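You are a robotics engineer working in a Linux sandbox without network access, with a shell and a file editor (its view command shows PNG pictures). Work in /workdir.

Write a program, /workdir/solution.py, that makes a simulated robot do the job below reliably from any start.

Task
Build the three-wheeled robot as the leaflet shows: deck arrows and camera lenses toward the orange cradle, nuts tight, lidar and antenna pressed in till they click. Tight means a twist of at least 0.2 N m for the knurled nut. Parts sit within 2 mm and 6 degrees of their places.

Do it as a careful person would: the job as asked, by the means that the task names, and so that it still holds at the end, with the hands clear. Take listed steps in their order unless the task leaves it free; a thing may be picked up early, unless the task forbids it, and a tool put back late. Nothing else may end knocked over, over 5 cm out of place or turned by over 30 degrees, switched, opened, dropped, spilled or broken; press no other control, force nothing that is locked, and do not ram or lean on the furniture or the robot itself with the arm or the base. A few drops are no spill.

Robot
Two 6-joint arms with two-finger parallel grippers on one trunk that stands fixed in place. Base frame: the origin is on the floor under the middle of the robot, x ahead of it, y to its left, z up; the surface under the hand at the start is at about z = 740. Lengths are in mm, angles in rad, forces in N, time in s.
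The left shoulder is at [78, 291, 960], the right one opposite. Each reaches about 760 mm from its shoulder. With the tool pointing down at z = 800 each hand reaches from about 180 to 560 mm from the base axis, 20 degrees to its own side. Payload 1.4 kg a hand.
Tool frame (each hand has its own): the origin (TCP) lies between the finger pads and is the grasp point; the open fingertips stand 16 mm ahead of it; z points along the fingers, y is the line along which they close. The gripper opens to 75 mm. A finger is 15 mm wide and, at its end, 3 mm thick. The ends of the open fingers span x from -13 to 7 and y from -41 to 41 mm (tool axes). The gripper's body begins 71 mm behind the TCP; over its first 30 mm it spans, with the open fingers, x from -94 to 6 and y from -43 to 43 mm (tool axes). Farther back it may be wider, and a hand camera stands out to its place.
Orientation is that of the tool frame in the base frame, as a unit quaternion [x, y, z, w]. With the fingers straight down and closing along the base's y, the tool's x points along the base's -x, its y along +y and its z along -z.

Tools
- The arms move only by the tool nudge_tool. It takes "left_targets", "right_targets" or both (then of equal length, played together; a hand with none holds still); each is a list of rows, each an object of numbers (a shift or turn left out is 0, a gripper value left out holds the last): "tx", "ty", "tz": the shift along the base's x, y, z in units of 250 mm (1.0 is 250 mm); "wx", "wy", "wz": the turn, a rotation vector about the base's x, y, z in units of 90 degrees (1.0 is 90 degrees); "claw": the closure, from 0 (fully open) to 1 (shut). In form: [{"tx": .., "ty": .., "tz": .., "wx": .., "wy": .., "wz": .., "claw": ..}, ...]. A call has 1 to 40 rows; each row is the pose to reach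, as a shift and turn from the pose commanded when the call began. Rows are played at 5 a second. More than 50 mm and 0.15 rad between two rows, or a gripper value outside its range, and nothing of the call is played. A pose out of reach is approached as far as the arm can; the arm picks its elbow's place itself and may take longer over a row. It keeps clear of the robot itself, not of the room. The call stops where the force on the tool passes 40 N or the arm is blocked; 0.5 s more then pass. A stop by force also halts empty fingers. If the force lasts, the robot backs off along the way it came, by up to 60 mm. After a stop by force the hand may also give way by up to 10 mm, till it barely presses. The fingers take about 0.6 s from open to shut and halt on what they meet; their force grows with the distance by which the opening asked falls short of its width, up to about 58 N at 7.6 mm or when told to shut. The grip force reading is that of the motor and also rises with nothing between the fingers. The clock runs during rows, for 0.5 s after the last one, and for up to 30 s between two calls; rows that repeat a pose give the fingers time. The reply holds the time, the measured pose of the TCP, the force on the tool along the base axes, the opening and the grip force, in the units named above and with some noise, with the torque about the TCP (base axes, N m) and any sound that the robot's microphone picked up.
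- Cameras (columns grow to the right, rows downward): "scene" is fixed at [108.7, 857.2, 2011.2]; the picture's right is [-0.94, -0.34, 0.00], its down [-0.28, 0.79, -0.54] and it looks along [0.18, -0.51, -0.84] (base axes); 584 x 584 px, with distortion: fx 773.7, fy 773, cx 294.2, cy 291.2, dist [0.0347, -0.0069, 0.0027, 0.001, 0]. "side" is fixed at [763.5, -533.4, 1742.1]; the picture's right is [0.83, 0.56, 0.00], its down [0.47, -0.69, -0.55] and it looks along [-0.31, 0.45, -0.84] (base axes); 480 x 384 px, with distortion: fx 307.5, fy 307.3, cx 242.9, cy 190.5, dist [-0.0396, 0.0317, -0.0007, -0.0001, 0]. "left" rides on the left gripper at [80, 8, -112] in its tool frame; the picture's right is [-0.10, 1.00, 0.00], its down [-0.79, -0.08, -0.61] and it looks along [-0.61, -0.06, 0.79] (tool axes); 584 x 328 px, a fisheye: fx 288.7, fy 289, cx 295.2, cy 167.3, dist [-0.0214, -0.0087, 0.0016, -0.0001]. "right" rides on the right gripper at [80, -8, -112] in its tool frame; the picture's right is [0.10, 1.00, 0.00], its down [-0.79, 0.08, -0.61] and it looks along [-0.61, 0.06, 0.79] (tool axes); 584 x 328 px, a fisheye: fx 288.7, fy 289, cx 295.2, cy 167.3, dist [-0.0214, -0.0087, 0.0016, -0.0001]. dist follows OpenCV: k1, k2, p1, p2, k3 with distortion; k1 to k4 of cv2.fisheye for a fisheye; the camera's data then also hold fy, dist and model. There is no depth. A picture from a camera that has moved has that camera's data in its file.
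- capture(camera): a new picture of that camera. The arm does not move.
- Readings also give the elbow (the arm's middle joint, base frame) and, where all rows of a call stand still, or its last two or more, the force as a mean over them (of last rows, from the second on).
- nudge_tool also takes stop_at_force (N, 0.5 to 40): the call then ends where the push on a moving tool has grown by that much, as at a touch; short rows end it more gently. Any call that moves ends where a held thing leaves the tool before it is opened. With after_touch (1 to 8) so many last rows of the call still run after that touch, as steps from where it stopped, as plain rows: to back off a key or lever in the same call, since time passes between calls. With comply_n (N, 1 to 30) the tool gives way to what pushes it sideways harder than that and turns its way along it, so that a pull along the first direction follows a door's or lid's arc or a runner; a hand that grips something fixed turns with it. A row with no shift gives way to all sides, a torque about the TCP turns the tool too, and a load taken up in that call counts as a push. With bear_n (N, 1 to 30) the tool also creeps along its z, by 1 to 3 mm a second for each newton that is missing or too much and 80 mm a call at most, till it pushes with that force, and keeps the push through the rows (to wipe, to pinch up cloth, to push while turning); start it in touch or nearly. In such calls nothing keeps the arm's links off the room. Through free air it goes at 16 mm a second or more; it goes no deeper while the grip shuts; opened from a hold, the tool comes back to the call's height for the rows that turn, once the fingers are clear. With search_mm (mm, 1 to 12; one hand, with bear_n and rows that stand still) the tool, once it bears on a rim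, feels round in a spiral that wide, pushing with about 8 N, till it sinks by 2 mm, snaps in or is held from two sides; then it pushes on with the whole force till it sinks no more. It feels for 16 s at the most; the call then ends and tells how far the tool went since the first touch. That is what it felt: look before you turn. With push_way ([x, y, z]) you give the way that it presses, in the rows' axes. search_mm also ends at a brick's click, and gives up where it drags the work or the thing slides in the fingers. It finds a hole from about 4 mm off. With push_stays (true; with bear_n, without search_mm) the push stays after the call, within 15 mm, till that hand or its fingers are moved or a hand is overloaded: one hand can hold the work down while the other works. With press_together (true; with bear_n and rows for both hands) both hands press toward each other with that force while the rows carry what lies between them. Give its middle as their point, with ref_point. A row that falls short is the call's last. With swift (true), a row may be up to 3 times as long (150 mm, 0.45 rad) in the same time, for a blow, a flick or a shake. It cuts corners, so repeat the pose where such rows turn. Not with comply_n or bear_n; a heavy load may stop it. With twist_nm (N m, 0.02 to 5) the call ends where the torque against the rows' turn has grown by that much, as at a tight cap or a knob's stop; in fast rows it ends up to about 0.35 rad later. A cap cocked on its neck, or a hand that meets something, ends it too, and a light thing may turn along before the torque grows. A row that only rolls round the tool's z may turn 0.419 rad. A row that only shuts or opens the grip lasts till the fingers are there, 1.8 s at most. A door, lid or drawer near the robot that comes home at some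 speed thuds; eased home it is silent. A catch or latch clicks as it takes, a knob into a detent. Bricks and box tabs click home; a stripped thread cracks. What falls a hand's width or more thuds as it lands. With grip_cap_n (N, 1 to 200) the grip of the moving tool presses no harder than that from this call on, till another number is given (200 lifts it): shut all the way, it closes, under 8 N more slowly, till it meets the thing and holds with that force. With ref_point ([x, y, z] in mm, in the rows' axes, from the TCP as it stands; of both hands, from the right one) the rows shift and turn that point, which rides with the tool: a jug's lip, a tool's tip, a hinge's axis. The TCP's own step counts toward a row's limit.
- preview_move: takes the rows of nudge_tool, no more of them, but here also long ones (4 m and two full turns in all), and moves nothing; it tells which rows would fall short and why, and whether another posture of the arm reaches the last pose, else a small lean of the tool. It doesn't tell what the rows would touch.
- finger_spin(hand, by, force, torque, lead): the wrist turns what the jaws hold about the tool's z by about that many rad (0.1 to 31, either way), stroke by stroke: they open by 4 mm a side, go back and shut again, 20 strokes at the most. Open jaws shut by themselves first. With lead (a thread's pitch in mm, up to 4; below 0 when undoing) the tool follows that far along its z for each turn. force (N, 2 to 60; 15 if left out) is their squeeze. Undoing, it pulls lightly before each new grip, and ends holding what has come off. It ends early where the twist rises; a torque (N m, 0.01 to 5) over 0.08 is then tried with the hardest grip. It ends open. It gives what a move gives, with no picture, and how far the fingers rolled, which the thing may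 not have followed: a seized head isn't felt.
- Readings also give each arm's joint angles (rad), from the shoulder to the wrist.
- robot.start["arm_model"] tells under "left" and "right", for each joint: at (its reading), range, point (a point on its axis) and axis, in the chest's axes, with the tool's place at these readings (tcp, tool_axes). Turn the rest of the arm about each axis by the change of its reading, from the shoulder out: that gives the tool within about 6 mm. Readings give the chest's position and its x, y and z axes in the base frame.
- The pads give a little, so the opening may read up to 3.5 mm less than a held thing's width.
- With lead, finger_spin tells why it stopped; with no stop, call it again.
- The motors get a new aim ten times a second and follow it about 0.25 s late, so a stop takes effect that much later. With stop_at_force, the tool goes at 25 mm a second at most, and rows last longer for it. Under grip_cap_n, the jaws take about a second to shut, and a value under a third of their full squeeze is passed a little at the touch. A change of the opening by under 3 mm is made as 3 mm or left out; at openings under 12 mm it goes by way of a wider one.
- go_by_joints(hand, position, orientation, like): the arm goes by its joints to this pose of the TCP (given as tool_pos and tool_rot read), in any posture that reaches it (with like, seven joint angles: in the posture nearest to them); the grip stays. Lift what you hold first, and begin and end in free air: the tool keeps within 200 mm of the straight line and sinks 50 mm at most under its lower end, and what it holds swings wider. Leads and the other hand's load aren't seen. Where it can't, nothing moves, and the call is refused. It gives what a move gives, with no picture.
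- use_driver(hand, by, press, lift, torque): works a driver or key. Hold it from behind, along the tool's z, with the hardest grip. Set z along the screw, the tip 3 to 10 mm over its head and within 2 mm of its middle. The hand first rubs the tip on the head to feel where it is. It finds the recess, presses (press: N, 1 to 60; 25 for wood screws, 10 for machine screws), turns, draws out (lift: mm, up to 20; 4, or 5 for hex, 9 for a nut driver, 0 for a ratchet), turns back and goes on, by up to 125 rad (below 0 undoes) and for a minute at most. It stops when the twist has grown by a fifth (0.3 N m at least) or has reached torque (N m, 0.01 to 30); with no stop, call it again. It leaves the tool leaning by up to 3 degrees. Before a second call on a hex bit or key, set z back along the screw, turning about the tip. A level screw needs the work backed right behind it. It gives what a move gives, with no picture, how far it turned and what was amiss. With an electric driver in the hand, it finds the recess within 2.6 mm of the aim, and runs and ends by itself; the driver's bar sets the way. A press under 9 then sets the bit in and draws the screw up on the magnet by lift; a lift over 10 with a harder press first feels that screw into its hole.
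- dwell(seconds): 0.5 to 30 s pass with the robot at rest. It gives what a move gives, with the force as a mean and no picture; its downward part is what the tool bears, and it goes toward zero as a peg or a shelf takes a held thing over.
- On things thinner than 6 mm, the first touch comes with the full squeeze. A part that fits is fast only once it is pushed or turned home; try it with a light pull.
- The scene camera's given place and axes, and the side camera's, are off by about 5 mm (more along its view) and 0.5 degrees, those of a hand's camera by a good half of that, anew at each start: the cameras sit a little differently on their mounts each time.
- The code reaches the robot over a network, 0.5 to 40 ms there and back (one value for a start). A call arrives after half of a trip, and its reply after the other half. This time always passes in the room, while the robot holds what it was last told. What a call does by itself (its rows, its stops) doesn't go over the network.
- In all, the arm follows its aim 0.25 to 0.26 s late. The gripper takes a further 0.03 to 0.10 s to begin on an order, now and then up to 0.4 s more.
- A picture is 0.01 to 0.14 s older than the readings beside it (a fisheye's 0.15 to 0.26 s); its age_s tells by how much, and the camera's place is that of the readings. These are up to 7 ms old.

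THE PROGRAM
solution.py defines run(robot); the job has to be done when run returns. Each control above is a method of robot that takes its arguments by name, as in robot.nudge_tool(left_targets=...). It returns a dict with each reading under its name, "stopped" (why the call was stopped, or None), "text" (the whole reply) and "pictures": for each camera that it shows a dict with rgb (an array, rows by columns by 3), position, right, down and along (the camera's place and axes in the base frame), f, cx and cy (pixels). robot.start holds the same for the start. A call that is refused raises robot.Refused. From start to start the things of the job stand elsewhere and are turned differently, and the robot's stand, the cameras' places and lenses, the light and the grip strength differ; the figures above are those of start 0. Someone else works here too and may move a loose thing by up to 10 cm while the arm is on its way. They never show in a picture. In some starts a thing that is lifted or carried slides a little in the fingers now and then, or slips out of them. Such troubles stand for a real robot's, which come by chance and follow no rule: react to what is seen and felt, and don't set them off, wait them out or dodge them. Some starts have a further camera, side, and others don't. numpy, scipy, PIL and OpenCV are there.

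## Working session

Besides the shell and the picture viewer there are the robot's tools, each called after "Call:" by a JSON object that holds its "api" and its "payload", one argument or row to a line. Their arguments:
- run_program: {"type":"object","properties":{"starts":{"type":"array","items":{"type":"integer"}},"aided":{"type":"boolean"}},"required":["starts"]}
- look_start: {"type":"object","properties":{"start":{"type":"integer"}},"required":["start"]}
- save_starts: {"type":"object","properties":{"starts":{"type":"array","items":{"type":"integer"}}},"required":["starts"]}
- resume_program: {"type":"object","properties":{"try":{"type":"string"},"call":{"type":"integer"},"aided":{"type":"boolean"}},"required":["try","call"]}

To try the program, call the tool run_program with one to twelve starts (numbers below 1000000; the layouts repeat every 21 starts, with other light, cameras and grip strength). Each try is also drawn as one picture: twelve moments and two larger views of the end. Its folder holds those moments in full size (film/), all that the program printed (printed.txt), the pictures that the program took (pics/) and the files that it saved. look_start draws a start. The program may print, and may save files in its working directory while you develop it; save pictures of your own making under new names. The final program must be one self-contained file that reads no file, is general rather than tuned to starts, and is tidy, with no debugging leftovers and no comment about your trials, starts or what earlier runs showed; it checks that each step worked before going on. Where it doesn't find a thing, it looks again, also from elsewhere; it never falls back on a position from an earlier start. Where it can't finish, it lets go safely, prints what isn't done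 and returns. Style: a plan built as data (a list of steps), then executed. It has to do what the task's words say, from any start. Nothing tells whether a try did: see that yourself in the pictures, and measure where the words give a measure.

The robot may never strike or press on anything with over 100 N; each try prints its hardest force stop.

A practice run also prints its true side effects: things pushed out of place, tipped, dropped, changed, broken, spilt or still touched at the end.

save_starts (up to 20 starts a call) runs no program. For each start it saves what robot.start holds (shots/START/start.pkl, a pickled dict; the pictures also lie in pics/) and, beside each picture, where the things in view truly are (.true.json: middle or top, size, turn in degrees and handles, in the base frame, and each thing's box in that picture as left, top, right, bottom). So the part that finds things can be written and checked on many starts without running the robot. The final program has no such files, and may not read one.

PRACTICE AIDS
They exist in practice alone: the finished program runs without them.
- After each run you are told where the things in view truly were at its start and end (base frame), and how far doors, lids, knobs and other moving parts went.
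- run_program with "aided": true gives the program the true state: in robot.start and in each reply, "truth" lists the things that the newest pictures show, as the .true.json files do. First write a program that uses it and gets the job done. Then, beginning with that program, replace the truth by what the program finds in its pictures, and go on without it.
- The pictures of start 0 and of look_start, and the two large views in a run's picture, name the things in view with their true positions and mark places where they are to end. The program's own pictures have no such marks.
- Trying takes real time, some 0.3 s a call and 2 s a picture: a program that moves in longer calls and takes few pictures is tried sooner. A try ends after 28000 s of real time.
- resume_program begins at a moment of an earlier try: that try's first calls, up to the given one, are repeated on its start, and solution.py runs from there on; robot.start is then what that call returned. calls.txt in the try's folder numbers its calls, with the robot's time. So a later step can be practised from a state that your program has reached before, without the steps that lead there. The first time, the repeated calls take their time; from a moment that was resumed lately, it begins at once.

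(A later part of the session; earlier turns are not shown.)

```bash
cd /workdir && wc -l src/*.py dev/*.py && cat src/a_math.py src/b_shapes.py
```

```text
   151 src/a_math.py
   130 src/b_shapes.py
   171 src/c_parts.py
   461 src/d_vision.py
   186 src/e_search.py
   177 src/f_arm.py
   130 src/g_space.py
    83 src/h_eyes.py
    46 dev/base.py
    74 dev/batch.py
    11 dev/build.py
    10 dev/bview.py
    34 dev/devvis.py
    38 dev/dims.py
    68 dev/dv.py
    45 dev/explore2.py
    81 dev/explore_lib.py
    49 dev/fingers.py
     4 dev/m_survey.py
    16 dev/mk008.py
    35 dev/seq.py
    59 dev/tail.py
  2059 total
"""Builds the three-wheeled robot of the leaflet with two soft arms.

Every part has a model of convex solids. Fitting these models to the edges in the pictures tells where
the parts are and, in the same filter, how far the arms truly are from their readings. A planner picks
hand and grasp so that both the pick and the seat can be reached, by way of the bench where need be.
PLAN lists the leaflet's steps; each is checked by eye and by feel before the next one begins.
Lengths are in mm, angles in rad unless a name or a call says degrees.
"""
import itertools
from dataclasses import dataclass

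import cv2
import numpy as np
from numpy import radians
from numpy.linalg import norm
from scipy.spatial import ConvexHull
from scipy.spatial.distance import cdist
from scipy.spatial.transform import Rotation

BENCH = 740.0
UP = np.array([0.0, 0.0, 1.0])
HANDS = ("left", "right")


# ---------------------------------------------------------------- poses

def pose(rotation=np.eye(3), at=(0, 0, 0)):
    rotation, at = np.asarray(rotation, float), np.asarray(at, float)
    out = np.zeros(np.broadcast_shapes(rotation.shape[:-2], at.shape[:-1]) + (4, 4))
    out[..., :3, :3], out[..., :3, 3], out[..., 3, 3] = rotation, at, 1
    return out


def turn(axis, angle):
    """The pose (or poses) turned about x, y or z."""
    angle = np.asarray(angle, float)
    i, j = {"x": (1, 2), "y": (2, 0), "z": (0, 1)}[axis]
    out = np.tile(np.eye(4), angle.shape + (1, 1))
    out[..., i, i] = out[..., j, j] = np.cos(angle)
    out[..., j, i], out[..., i, j] = np.sin(angle), -np.sin(angle)
    return out


def shift(x=0.0, y=0.0, z=0.0):
    return pose(at=np.stack(np.broadcast_arrays(x, y, z), -1))


def inverse(frame):
    back = np.swapaxes(frame[..., :3, :3], -1, -2)
    return pose(back, -(back @ frame[..., :3, 3:])[..., 0])


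def carry(frame, points):
    """Points of a frame (or of each of several) in the frame's parent."""
    return np.asarray(points, float) @ np.swapaxes(frame[..., :3, :3], -1, -2) + (
        frame[..., None, :3, 3] if frame.ndim > 2 else frame[:3, 3])


def spin(vector):
    return Rotation.from_rotvec(vector).as_matrix()


def twisted(frame, twist):
    """The frame shifted by twist[:3] and turned about its own origin by twist[3:], in its parent's axes."""
    return pose(spin(twist[..., 3:]) @ frame[:3, :3], frame[:3, 3] + twist[..., :3])


def twist_between(start, end):
    return np.r_[end[:3, 3] - start[:3, 3], Rotation.from_matrix(end[:3, :3] @ start[:3, :3].T).as_rotvec()]


def twist_at(offset):
    """Takes a twist to a point that lies at this offset from the twist's own."""
    out = np.eye(6)
    out[:3, 3:] = np.cross(np.eye(3), offset).T
    return out


def twist_axes(frame):
    return np.kron(np.eye(2), frame[:3, :3])


def unit(vectors):
    return vectors / np.maximum(norm(vectors, axis=-1, keepdims=True), 1e-12)


def spread(*sigmas):
    """Covariance of a pose from its spread in x, y, z (mm) and about x, y, z (degrees)."""
    return np.diag(np.r_[sigmas[:3], radians(sigmas[3:])] ** 2)


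# ---------------------------------------------------------------- arm geometry

SIDE = {"left": -1, "right": 1}
JOINT_LOW = np.array([-2.55, -1.535, 0.035, -1.535, -1.535, -2.059])
JOINT_HIGH = np.array([2.55, 2.059, 3.054, 1.535, 1.535, 2.059])
LINKS = np.array([(0, 0, 0), (20, 0, 0), (0, 0, 264), (-60, 0, 245), (0, 0, 74), (0, 0, 0), (44, 0, 166.3)], float)
JOINT_AXES = "zyyyxz"


def arm_base(hand):
    return np.array([60.0, -300.0 * SIDE[hand], 960.0])


def arm_frames(hand, joints):
    """The frames of the six joints and of the tool."""
    frame, frames = pose(at=arm_base(hand)), []
    for k, axis in enumerate(JOINT_AXES):
        frame = frame @ pose(at=LINKS[k]) @ turn(axis, joints[..., k])
        frames.append(frame)
    return frames + [frame @ pose(at=LINKS[6])]


def tool_at(hand, joints):
    return arm_frames(hand, joints)[-1]


def jacobian(hand, joints, point):
    frames = arm_frames(hand, joints)
    axes = np.array([frame[:3, "xyz".index(axis)] for frame, axis in zip(frames, JOINT_AXES)])
    levers = point - np.array([frame[:3, 3] for frame in frames[:6]])
    return np.vstack([np.cross(axes, levers).T, axes.T])


def joints_for(hand, tool):
    """Joint angles for tool poses; nan where the arm is too short."""
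    wrist = tool[..., :3, 3] - tool[..., :3, :3] @ LINKS[6] - arm_base(hand)
    heading = np.arctan2(wrist[..., 1], wrist[..., 0])
    m = turn("z", -heading) @ tool
    pitch = np.arctan2(m[..., 0, 2], m[..., 2, 2]) % (2 * np.pi)
    out = np.hypot(wrist[..., 0], wrist[..., 1]) - LINKS[1, 0] - LINKS[4, 2] * np.sin(pitch)
    high = wrist[..., 2] - LINKS[4, 2] * np.cos(pitch)
    upper, fore = norm(LINKS[2]), norm(LINKS[3])
    cosine = (out ** 2 + high ** 2 - upper ** 2 - fore ** 2) / (2 * upper * fore)
    bend = np.arccos(np.where(abs(cosine) <= 1, cosine, np.nan))
    shoulder = np.arctan2(out, high) - np.arctan2(fore * np.sin(bend), upper + fore * np.cos(bend))
    elbow = bend + np.arctan2(-LINKS[3, 0], LINKS[3, 2])
    return np.stack([heading, shoulder, elbow, pitch - shoulder - elbow,
                     -np.arcsin(np.clip(m[..., 1, 2], -1, 1)), np.arctan2(m[..., 1, 0], m[..., 1, 1])], -1)


def gravity_load(hand, joints):
    """Roughly the arm's own weight on each joint, N m."""
    frames = arm_frames(hand, joints)
    masses = [(1, 1.4, (0, 0, 132)), (2, 1.0, (-45, 0, 125)), (3, 0.45, (45, 0, 65)), (5, 0.9, (3, 0, 50))]
    load = np.zeros(6)
    for link, mass, middle in masses:
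        load[:link + 1] -= 0.00981 * mass * jacobian(hand, joints, carry(frames[link], middle))[2, :link + 1]
    return load


# ---------------------------------------------------------------- shapes

# Tones of a face that looks up (brightness and two colour differences, the bench being 1, 0, 0), then
# how much its brightness and its hue vary.
MATERIALS = {
    "unknown": (0.85, 0.01, 0.02, 0.6, 0.08), "bench": (1, 0, 0, 0.13, 0.016), "shadow": (0.62, 0, 0, 0.3, 0.018),
    "fixture": (1.13, 0.01, 0.01, 0.22, 0.016), "black": (0.44, 0.01, 0.01, 0.35, 0.025),
    "dark": (0.58, 0.01, 0.01, 0.25, 0.02), "hole": (0.25, 0.01, 0.02, 0.65, 0.06),
    "gripper": (0.55, 0.01, 0.01, 0.3, 0.02), "steel": (1.2, 0.02, 0.01, 0.38, 0.02),
    "alloy": (1.35, 0.02, 0.01, 0.28, 0.02), "plate": (1.55, 0.03, 0.02, 0.2, 0.02),
    "white": (1.72, 0.04, 0.05, 0.14, 0.02), "paper": (1.55, 0.07, 0.1, 0.28, 0.025),
    "wood": (0.86, 0.1, 0.21, 0.28, 0.04), "teal": (0.97, -0.33, -0.16, 0.16, 0.06),
    "orange": (1.07, 0.38, 0.42, 0.25, 0.1), "red": (0.66, 0.46, 0.27, 0.22, 0.1),
    "brass": (1.12, 0.15, 0.41, 0.33, 0.07), "yellow": (1.34, 0.19, 0.68, 0.18, 0.08),
    "purple": (0.69, 0.13, -0.22, 0.22, 0.04), "fins": (0.58, 0.12, -0.22, 0.25, 0.04),
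    "blue": (0.68, -0.13, -0.29, 0.2, 0.09), "rubber": (0.42, -0.01, -0.04, 0.3, 0.08),
    "label": (1.55, 0.03, 0.05, 0.35, 0.05), "rim": (0.44, -0.07, -0.04, 0.45, 0.08),
}
MATERIAL = {name: index for index, name in enumerate(MATERIALS)}
MATERIAL_TABLE = np.array(list(MATERIALS.values()), np.float32)
TO_TONES = np.array([[1 / 3, 1 / 3, 1 / 3], [0.6, -0.6, 0], [0.3, 0.3, -0.6]]).T


def lit(material, upness):
    """Tones of a material on a face whose normal has this upward part."""
    light = np.clip(0.5 + 0.5 * upness, 0.42, 1).astype(np.float32)
    return MATERIAL_TABLE[material, :3] * light[..., None] ** np.array([1, 0.7, 0.7], np.float32)


def shades(tones):
    """Tones as the log of the brightness and a hue that hardly depends on it."""
    return np.concatenate([np.log(tones[..., :1] + 0.08), tones[..., 1:] / (tones[..., :1] + 0.15)], -1)


def likeness(seen, expected, material):
    """Log likelihood of the shades seen where a material should show the expected ones."""
    bright, hue = MATERIAL_TABLE[material, 3], MATERIAL_TABLE[material, 4]
    miss = (seen - expected) ** 2
    return -np.log(bright * hue * hue) - 3.5 * np.log1p((miss[..., 0] / bright ** 2 + (miss[..., 1] + miss[..., 2]) / hue ** 2) / 4)


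def prism(outline, bottom, top, material):
    return np.array([(x, y, z) for z in (bottom, top) for x, y in outline], float), material


def box(xs, ys, zs, material):
    return prism(list(itertools.product(xs, ys)), *zs, material)


def cylinder(radius, bottom, top, material, at=(0, 0), top_radius=None, sides=24):
    angles = np.arange(sides) * 2 * np.pi / sides
    ring = np.c_[np.cos(angles), np.sin(angles), 0 * angles] * 2 / (1 + np.cos(np.pi / sides))
    return np.vstack([ring * radius + (*at, bottom), ring * (top_radius or radius) + (*at, top)]), material


def moved(frame, solids):
    return [(carry(frame, points), material) for points, material in solids]


def threefold(solids):
    return [solid for k in range(3) for solid in moved(turn("z", k * 2 * np.pi / 3), solids)]


class Shape:
    """Convex solids, with points along their edges and over their faces."""

    def __init__(self, solids, step=2.0):
        self.solids = solids
        self.corners = np.vstack([points for points, _ in solids])
        self.middle = (self.corners.min(0) + self.corners.max(0)) / 2
        self.radius = norm(self.corners - self.middle, axis=1).max()
        planes, edges, faces, first = [], [], [], 0
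        for points, material in solids:
            hull = ConvexHull(points)
            face = np.argmax(abs(hull.equations[:, None] - hull.equations).max(2) < 1e-4, axis=1)
            planes.append(hull.equations[np.unique(face)])
            for i, neighbours in enumerate(hull.neighbors):
                for j in neighbours[(neighbours > i) & (face[neighbours] != face[i])]:
                    a, b = np.intersect1d(hull.simplices[i], hull.simplices[j])
                    count = max(1, int(norm(points[a] - points[b]) / step))
                    edges += [(first + a, first + b, (k + 0.5) / count, *hull.equations[i, :3], *hull.equations[j, :3])
                              for k in range(count)]
                faces.append((points[hull.simplices[i]], hull.equations[i, :3], MATERIAL[material]))
            first += len(points)
        self.planes = np.vstack(planes)
        self.starts = np.cumsum([0] + [len(p) for p in planes[:-1]])
        self.plane_solid = np.repeat(np.arange(len(planes)), [len(p) for p in planes])
        self.materials = np.array([MATERIAL[material] for _, material in solids])
        edges = np.array(edges)
        self.edge_ends, self.edge_part = edges[:, :2].astype(int), edges[:, 2:3]
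        a, b = self.corners[self.edge_ends.T]
        self.edge_points, self.edge_ways = a + (b - a) * self.edge_part, unit(b - a)
        self.edge_faces = edges[:, 3:6], edges[:, 6:9]
        self.edge_round = (edges[:, 3:6] * edges[:, 6:9]).sum(1) > 0.85
        self._cover(faces)

    def _cover(self, faces, count=9000):
        """Scatters points over the outside, more densely on the scarcer materials. Any first few are a fair sample."""
        corners, normals, materials = (np.array(column) for column in zip(*faces))
        areas = norm(np.cross(corners[:, 1] - corners[:, 0], corners[:, 2] - corners[:, 0]), axis=1) / 2
        random = np.random.default_rng(0)
        face = random.choice(len(areas), count, p=areas / areas.sum())
        points = (corners[face] * random.dirichlet((1, 1, 1), count)[..., None]).sum(1)
        outer = self.distance(points + 0.3 * normals[face]) > 0
        points, face = points[outer], face[outer]
        share = np.bincount(materials[face])[materials[face]] / len(face)
        order = np.argsort(random.exponential(size=len(face)) * np.sqrt(share))[:len(face) // 8]
        self.skin, self.skin_normals, self.skin_materials = points[order], normals[face[order]], materials[face[order]]
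        self.skin_areas = share[order] / np.bincount(self.skin_materials)[self.skin_materials] * len(order) * (
            areas.sum() * outer.mean())

    def distance(self, points):
        """Distance from the surface, negative inside (too small off corners)."""
        planes, points = self.planes.astype(np.float32), points.astype(np.float32).T
        return np.min([(part[:, :3] @ points + part[:, 3:]).max(0) for part in np.split(planes, self.starts[1:])], 0)

    def hit(self, origin, ways):
        """Depth (inf for a miss), material and normal at which rays from one point meet the shape."""
        heights = (self.planes[:, :3] @ origin + self.planes[:, 3]).astype(np.float32)
        slopes = (ways @ self.planes[:, :3].T).astype(np.float32) + np.float32(1e-12)
        depths = -heights / slopes
        entries = np.where(slopes < 0, depths, -np.inf)
        enter = np.maximum.reduceat(entries, self.starts, axis=1)
        leave = np.minimum.reduceat(np.where(slopes < 0, np.inf, depths), self.starts, axis=1)
        enter = np.where((enter < leave) & (enter > 0), enter, np.inf)
        solid = enter.argmin(1)
        plane = np.where(self.plane_solid == solid[:, None], entries, -np.inf).argmax(1)
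        return enter.min(1), self.materials[solid], self.planes[plane, :3]
```

```bash
cd /workdir && cat src/c_parts.py
```

```text
# ---------------------------------------------------------------- the kit, the station and the hand

STUD_OUT, STUD_TOP = 66.0, 131.0
THIRDS = turn("z", np.arange(3) * 2 * np.pi / 3)
STATION = turn("z", np.pi)
LYING = turn("y", np.pi / 2)
BENCH_AREA = np.array([(-235, -620), (465, 615)])


def hexagon(far, near):
    half = (near - far / 2) / np.sin(np.pi / 3)
    return np.vstack(carry(THIRDS, [(far, -half, 0), (far, half, 0)]))[:, :2]


def cradle(material):
    return [box(xs, (side * inner, side * 22.2), (29.9, 41.3), material) for side in (-1, 1)
            for xs, inner in (((59.9, 96.2), 18.7), ((59.9, 63.3), 14.1), ((92.7, 96.2), 14.1))]


def rim(middle, half_x, half_y, top, material):
    """A rectangular frame on a deck, given by its inner half sizes."""
    wall = 2.25
    x0, x1, y = middle - half_x, middle + half_x, half_y + wall
    return [box(xs, ys, (3.5, top), material) for xs, ys in (
        ((x0 - wall, x0), (-y, y)), ((x1, x1 + wall), (-y, y)),
        ((x0 - wall, x1 + wall), (half_y, y)), ((x0 - wall, x1 + wall), (-y, -half_y)))]


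def deck(material, arrows):
    solids = [cylinder(86.05, 0, 3.5, material, sides=72),
              *threefold([cylinder(3.25, 1, 3.55, "hole", (-STUD_OUT, 0), sides=12)])]
    for x, y in arrows:
        solids += [prism([(x, y - 13.2), (x, y + 13.2), (x + 15.6, y)], 1, 3.6, "orange"),
                   box((x - 10.3, x), (y - 4.8, y + 4.8), (1, 3.6), "orange")]
    return solids


def spacer(half, material):
    return [cylinder(7, -half, half, material), cylinder(3.05, -half - 0.05, half + 0.05, "hole", sides=12)]


# Sections of a finger: z, x from, x to, gap to the pad's plane, thickness at the front and at the back.
FINGER = np.array([(14.3, -4.6, 6.6, 0, 2.7, 2), (-12.4, -28.9, 6.6, 0.35, 7.5, 3), (-40, -60, 7.1, 2.1, 18.4, 7)])


def finger(side):
    sections = [[(front, side * gap, z), (front, side * thick, z), (back, side * gap, z), (back, side * thin, z)]
                for z, back, front, gap, thick, thin in FINGER]
    return [(np.array(a + b), "gripper") for a, b in zip(sections, sections[1:])]


def racks():
    """The racks on the bench, from the middle of the chassis, whose orange cradle points along -x."""
    solids = [box((-158, -121), (165, 385), (0, 16), "fixture"), box((-188, -163), (-406, -135), (0, 6), "fixture"),
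              box((-20, 110), (-408, -372), (0, 14.5), "fixture"), box((-25, 115), (-418, -360), (0, 4), "fixture")]
    solids += [cylinder(2.5, 6, 20, "steel", (-175, -155 - 46 * k), sides=8) for k in range(6)]
    return solids


SOLIDS = {
    "chassis": [prism(hexagon(96.7, 80), 25.9, 29.9, "plate"), prism(hexagon(92.7, 75.8), 0, 25.9, "wood"),
                *cradle("orange"), *threefold(cradle("black"))[6:],
                *threefold([cylinder(2.85, 29.9, 130.6, "steel", (-STUD_OUT, 0), sides=16),
                            box((-89.8, -81), (-14.75, 14.75), (26.4, 33.4), "dark"),
                            box((-89.8, -75.8), (-14.75, 14.75), (0, 26.4), "wood")])],
    "racks": racks(),
    "trunk": [box((-80, 167), (-433, 433), (798, 861), "unknown"), box((-80, 110), (-300, 300), (0, 798), "unknown"),
              cylinder(32, 861, 1900, "unknown", (-48, 0), sides=8),
              *(cylinder(46, 861, 985, "unknown", arm_base(hand)[:2], sides=8) for hand in HANDS)],
    "leaflet": [box((0, 192), (-210, 210), (0, 3), "paper"),
                *moved(turn("y", radians(29.5)), [box((0, 3), (-210, 210), (1, 303), "paper")]),
                (np.array([(x, y, z) for x, z in ((6, 3), (190, 3), (125, 210)) for y in (-140, 140)], float), "unknown")],
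    "drive": [box((-13.55, 13.55), (-17.55, 17.55), (-14.45, 14.45), "alloy"),
              *moved(LYING, [cylinder(11.9, -43.7, -13.55, "steel"), cylinder(11.9, -51.5, -43.7, "black"),
                             cylinder(25.6, 19, 39.5, "rubber"), cylinder(18.5, 19, 40, "blue")])],
    "short": spacer(15, "black"),
    "long": spacer(25, "red"),
    "lower": [*deck("teal", [(-12.8, -62.2), (-12.8, 62.2)]), *rim(-8.1, 18.95, 36.95, 16, "rim"),
              *rim(52.1, 17.95, 28.95, 11, "rim")],
    "upper": [*deck("white", [(-27.5, -50.1)]), *rim(57.9, 12.9, 33.9, 11, "black"),
              cylinder(18.5, 3.5, 17, "black", sides=32), cylinder(10.1, 3.5, 17.05, "hole"),
              cylinder(7.5, 3.5, 12.6, "brass", (-30.2, 52)), cylinder(3.6, 3.5, 12.65, "hole", (-30.2, 52), sides=12)],
    "nut": [cylinder(13.1, 6.3, 17, "brass"), cylinder(5.9, 0, 6.3, "brass"), cylinder(2.8, -0.05, 17.05, "hole", sides=12)],
    "battery": [box((-17.65, 17.65), (-35.5, 35.5), (0, 30), "yellow"), box((-12, 12), (-25, 25), (1, 30.1), "label")],
    "computer": [box((-16.5, 16.5), (-27.6, 27.6), (0, 16.7), "purple"), box((-12.9, 12.9), (-22.5, 22.5), (16.7, 22), "fins")],
    "stereo": [box((-11.3, 11.3), (-32.3, 32.3), (0, 28), "alloy"), box((0, 11.5), (-32.1, 32.1), (10.9, 26.8), "black")],
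    "lidar": [cylinder(9.1, 0, 8.3, "black"), cylinder(24.65, 8.3, 22.3, "dark", sides=32),
              cylinder(23.1, 22.3, 43.4, "black", sides=32)],
    "antenna": [cylinder(6.35, 0, 24.4, "black", sides=16), cylinder(4.6, 24.4, 78, "black", top_radius=3.6, sides=16)],
    "finger+": finger(1),
    "finger-": finger(-1),
    "palm": [box((-98, 10), (-66, 66), (-75, -38), "unknown"), cylinder(33, -260, -75, "unknown", (-44, 0), sides=8),
             box((-20, 68), (-12, 12), (-122, -106), "unknown")],
}
SHAPES = {kind: Shape(solids) for kind, solids in SOLIDS.items()}

UPRIGHT = np.eye(4)[None]
TUMBLES = np.concatenate([turn("x", radians([90, 180, 270])), turn("y", radians([90, 270]))])
ROUND = turn("z", np.arange(24) * np.pi / 12)
HALF_TURNS = turn("z", np.array([0, np.pi]))
ROUND_BOTH_WAYS = np.concatenate([ROUND, ROUND @ turn("x", np.pi)])


@dataclass
class Kind:
    """What the bodies of one shape have in common."""
    name: str
    telltale: str
    stances: np.ndarray
    turns: np.ndarray
    tilts: float = radians(2)
    raised: float = 1.0
    swing: float = np.pi


KINDS = {
    "chassis": Kind("chassis", "plate", STATION[None], UPRIGHT, radians(0.01), 0, 0.6),
    "leaflet": Kind("leaflet", "paper", UPRIGHT, UPRIGHT, radians(0.01), 0, 0.6),
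    "lower": Kind("lower deck", "teal", UPRIGHT, UPRIGHT, radians(6)),
    "upper": Kind("upper deck", "white", UPRIGHT, UPRIGHT, radians(6)),
    "battery": Kind("battery", "yellow", UPRIGHT, HALF_TURNS),
    "computer": Kind("computer", "fins", UPRIGHT, HALF_TURNS),
    "drive": Kind("drive unit", "rubber", turn("y", radians([-11.3, 0])), UPRIGHT, radians(12)),
    "lidar": Kind("lidar", "dark", UPRIGHT, ROUND),
    "antenna": Kind("antenna", "black", np.array([np.eye(4), turn("y", radians(91))]), ROUND),
    "long": Kind("long spacer", "red", np.array([np.eye(4), LYING]), ROUND_BOTH_WAYS, radians(6)),
    "nut": Kind("nut", "brass", UPRIGHT, ROUND),
    "stereo": Kind("stereo camera", "alloy", UPRIGHT, UPRIGHT),
    "short": Kind("short spacer", "black", np.array([np.eye(4), LYING]), ROUND_BOTH_WAYS, radians(6)),
}


def finger_balls():
    """Balls (x, y, z, radius) that fill the finger on the side of +y, its pad at y = 0."""
    balls = []
    for z in (14.5, 11, 7, 3, -2, -8, -15, -23, -32, -42, -52):
        back = np.interp(-z, (-16, 12.4, 40, 52), (-5, -29, -60, -96))
        radius = np.interp(-z, (-16, 12.4, 40, 52), (1.5, 3.7, 9.2, 12))
        count = int((7 - back - 2 * radius) / max(4, 1.5 * radius)) + 2
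        balls += [(x, radius, z, radius) for x in np.linspace(back + radius, 7 - radius, count)]
    return np.array(balls)


FINGER_BALLS = finger_balls()
PALM_BALLS = np.array([(x, y, -66, 12) for x in np.linspace(-85, -2, 6) for y in np.linspace(-32, 32, 5)]
                      + [(x, y, -88, 14) for x in np.linspace(-80, -8, 4) for y in (-29, 0, 29)]
                      + [(-44, 0, z, 31) for z in (-110, -135, -165)] + [(x, 0, -114, 7) for x in range(0, 70, 12)])


def hand_balls(hand, opening):
    """Balls that fill a hand, in its tool frame. They swell away from the tips, where the hand's place is less sure."""
    one = FINGER_BALLS + (0, opening / 2, 0, 0)
    balls = np.vstack([one, one * (1, -1, 1, 1), PALM_BALLS, (82, -8 * SIDE[hand], -115, 16)])
    balls[:, 3] += 0.025 * np.maximum(np.hypot(balls[:, 0], balls[:, 2]) - 30, 0)
    return balls


def link_balls(hand, joints):
    """Balls along the wrist and the arm, in the base frame."""
    frames = arm_frames(hand, joints)
    along = [(3, [(-62, 0, 74, 33), (0, 0, 30, 38), (0, 0, 0, 42)]),
             (2, [(-60 * min(1, 3 * u), 0, 245 * u, 45) for u in (0, 0.2, 0.4, 0.6, 0.8)]),
             (1, [(0, 0, 264 * u, 48) for u in (0.55, 0.78)])]
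    return np.concatenate([placed(frames[link], np.array(balls, float)) for link, balls in along], -2)


def placed(frame, balls):
    middles = carry(frame, balls[:, :3])
    return np.concatenate([middles, np.broadcast_to(balls[:, 3:], middles.shape[:-1] + (1,))], -1)
```

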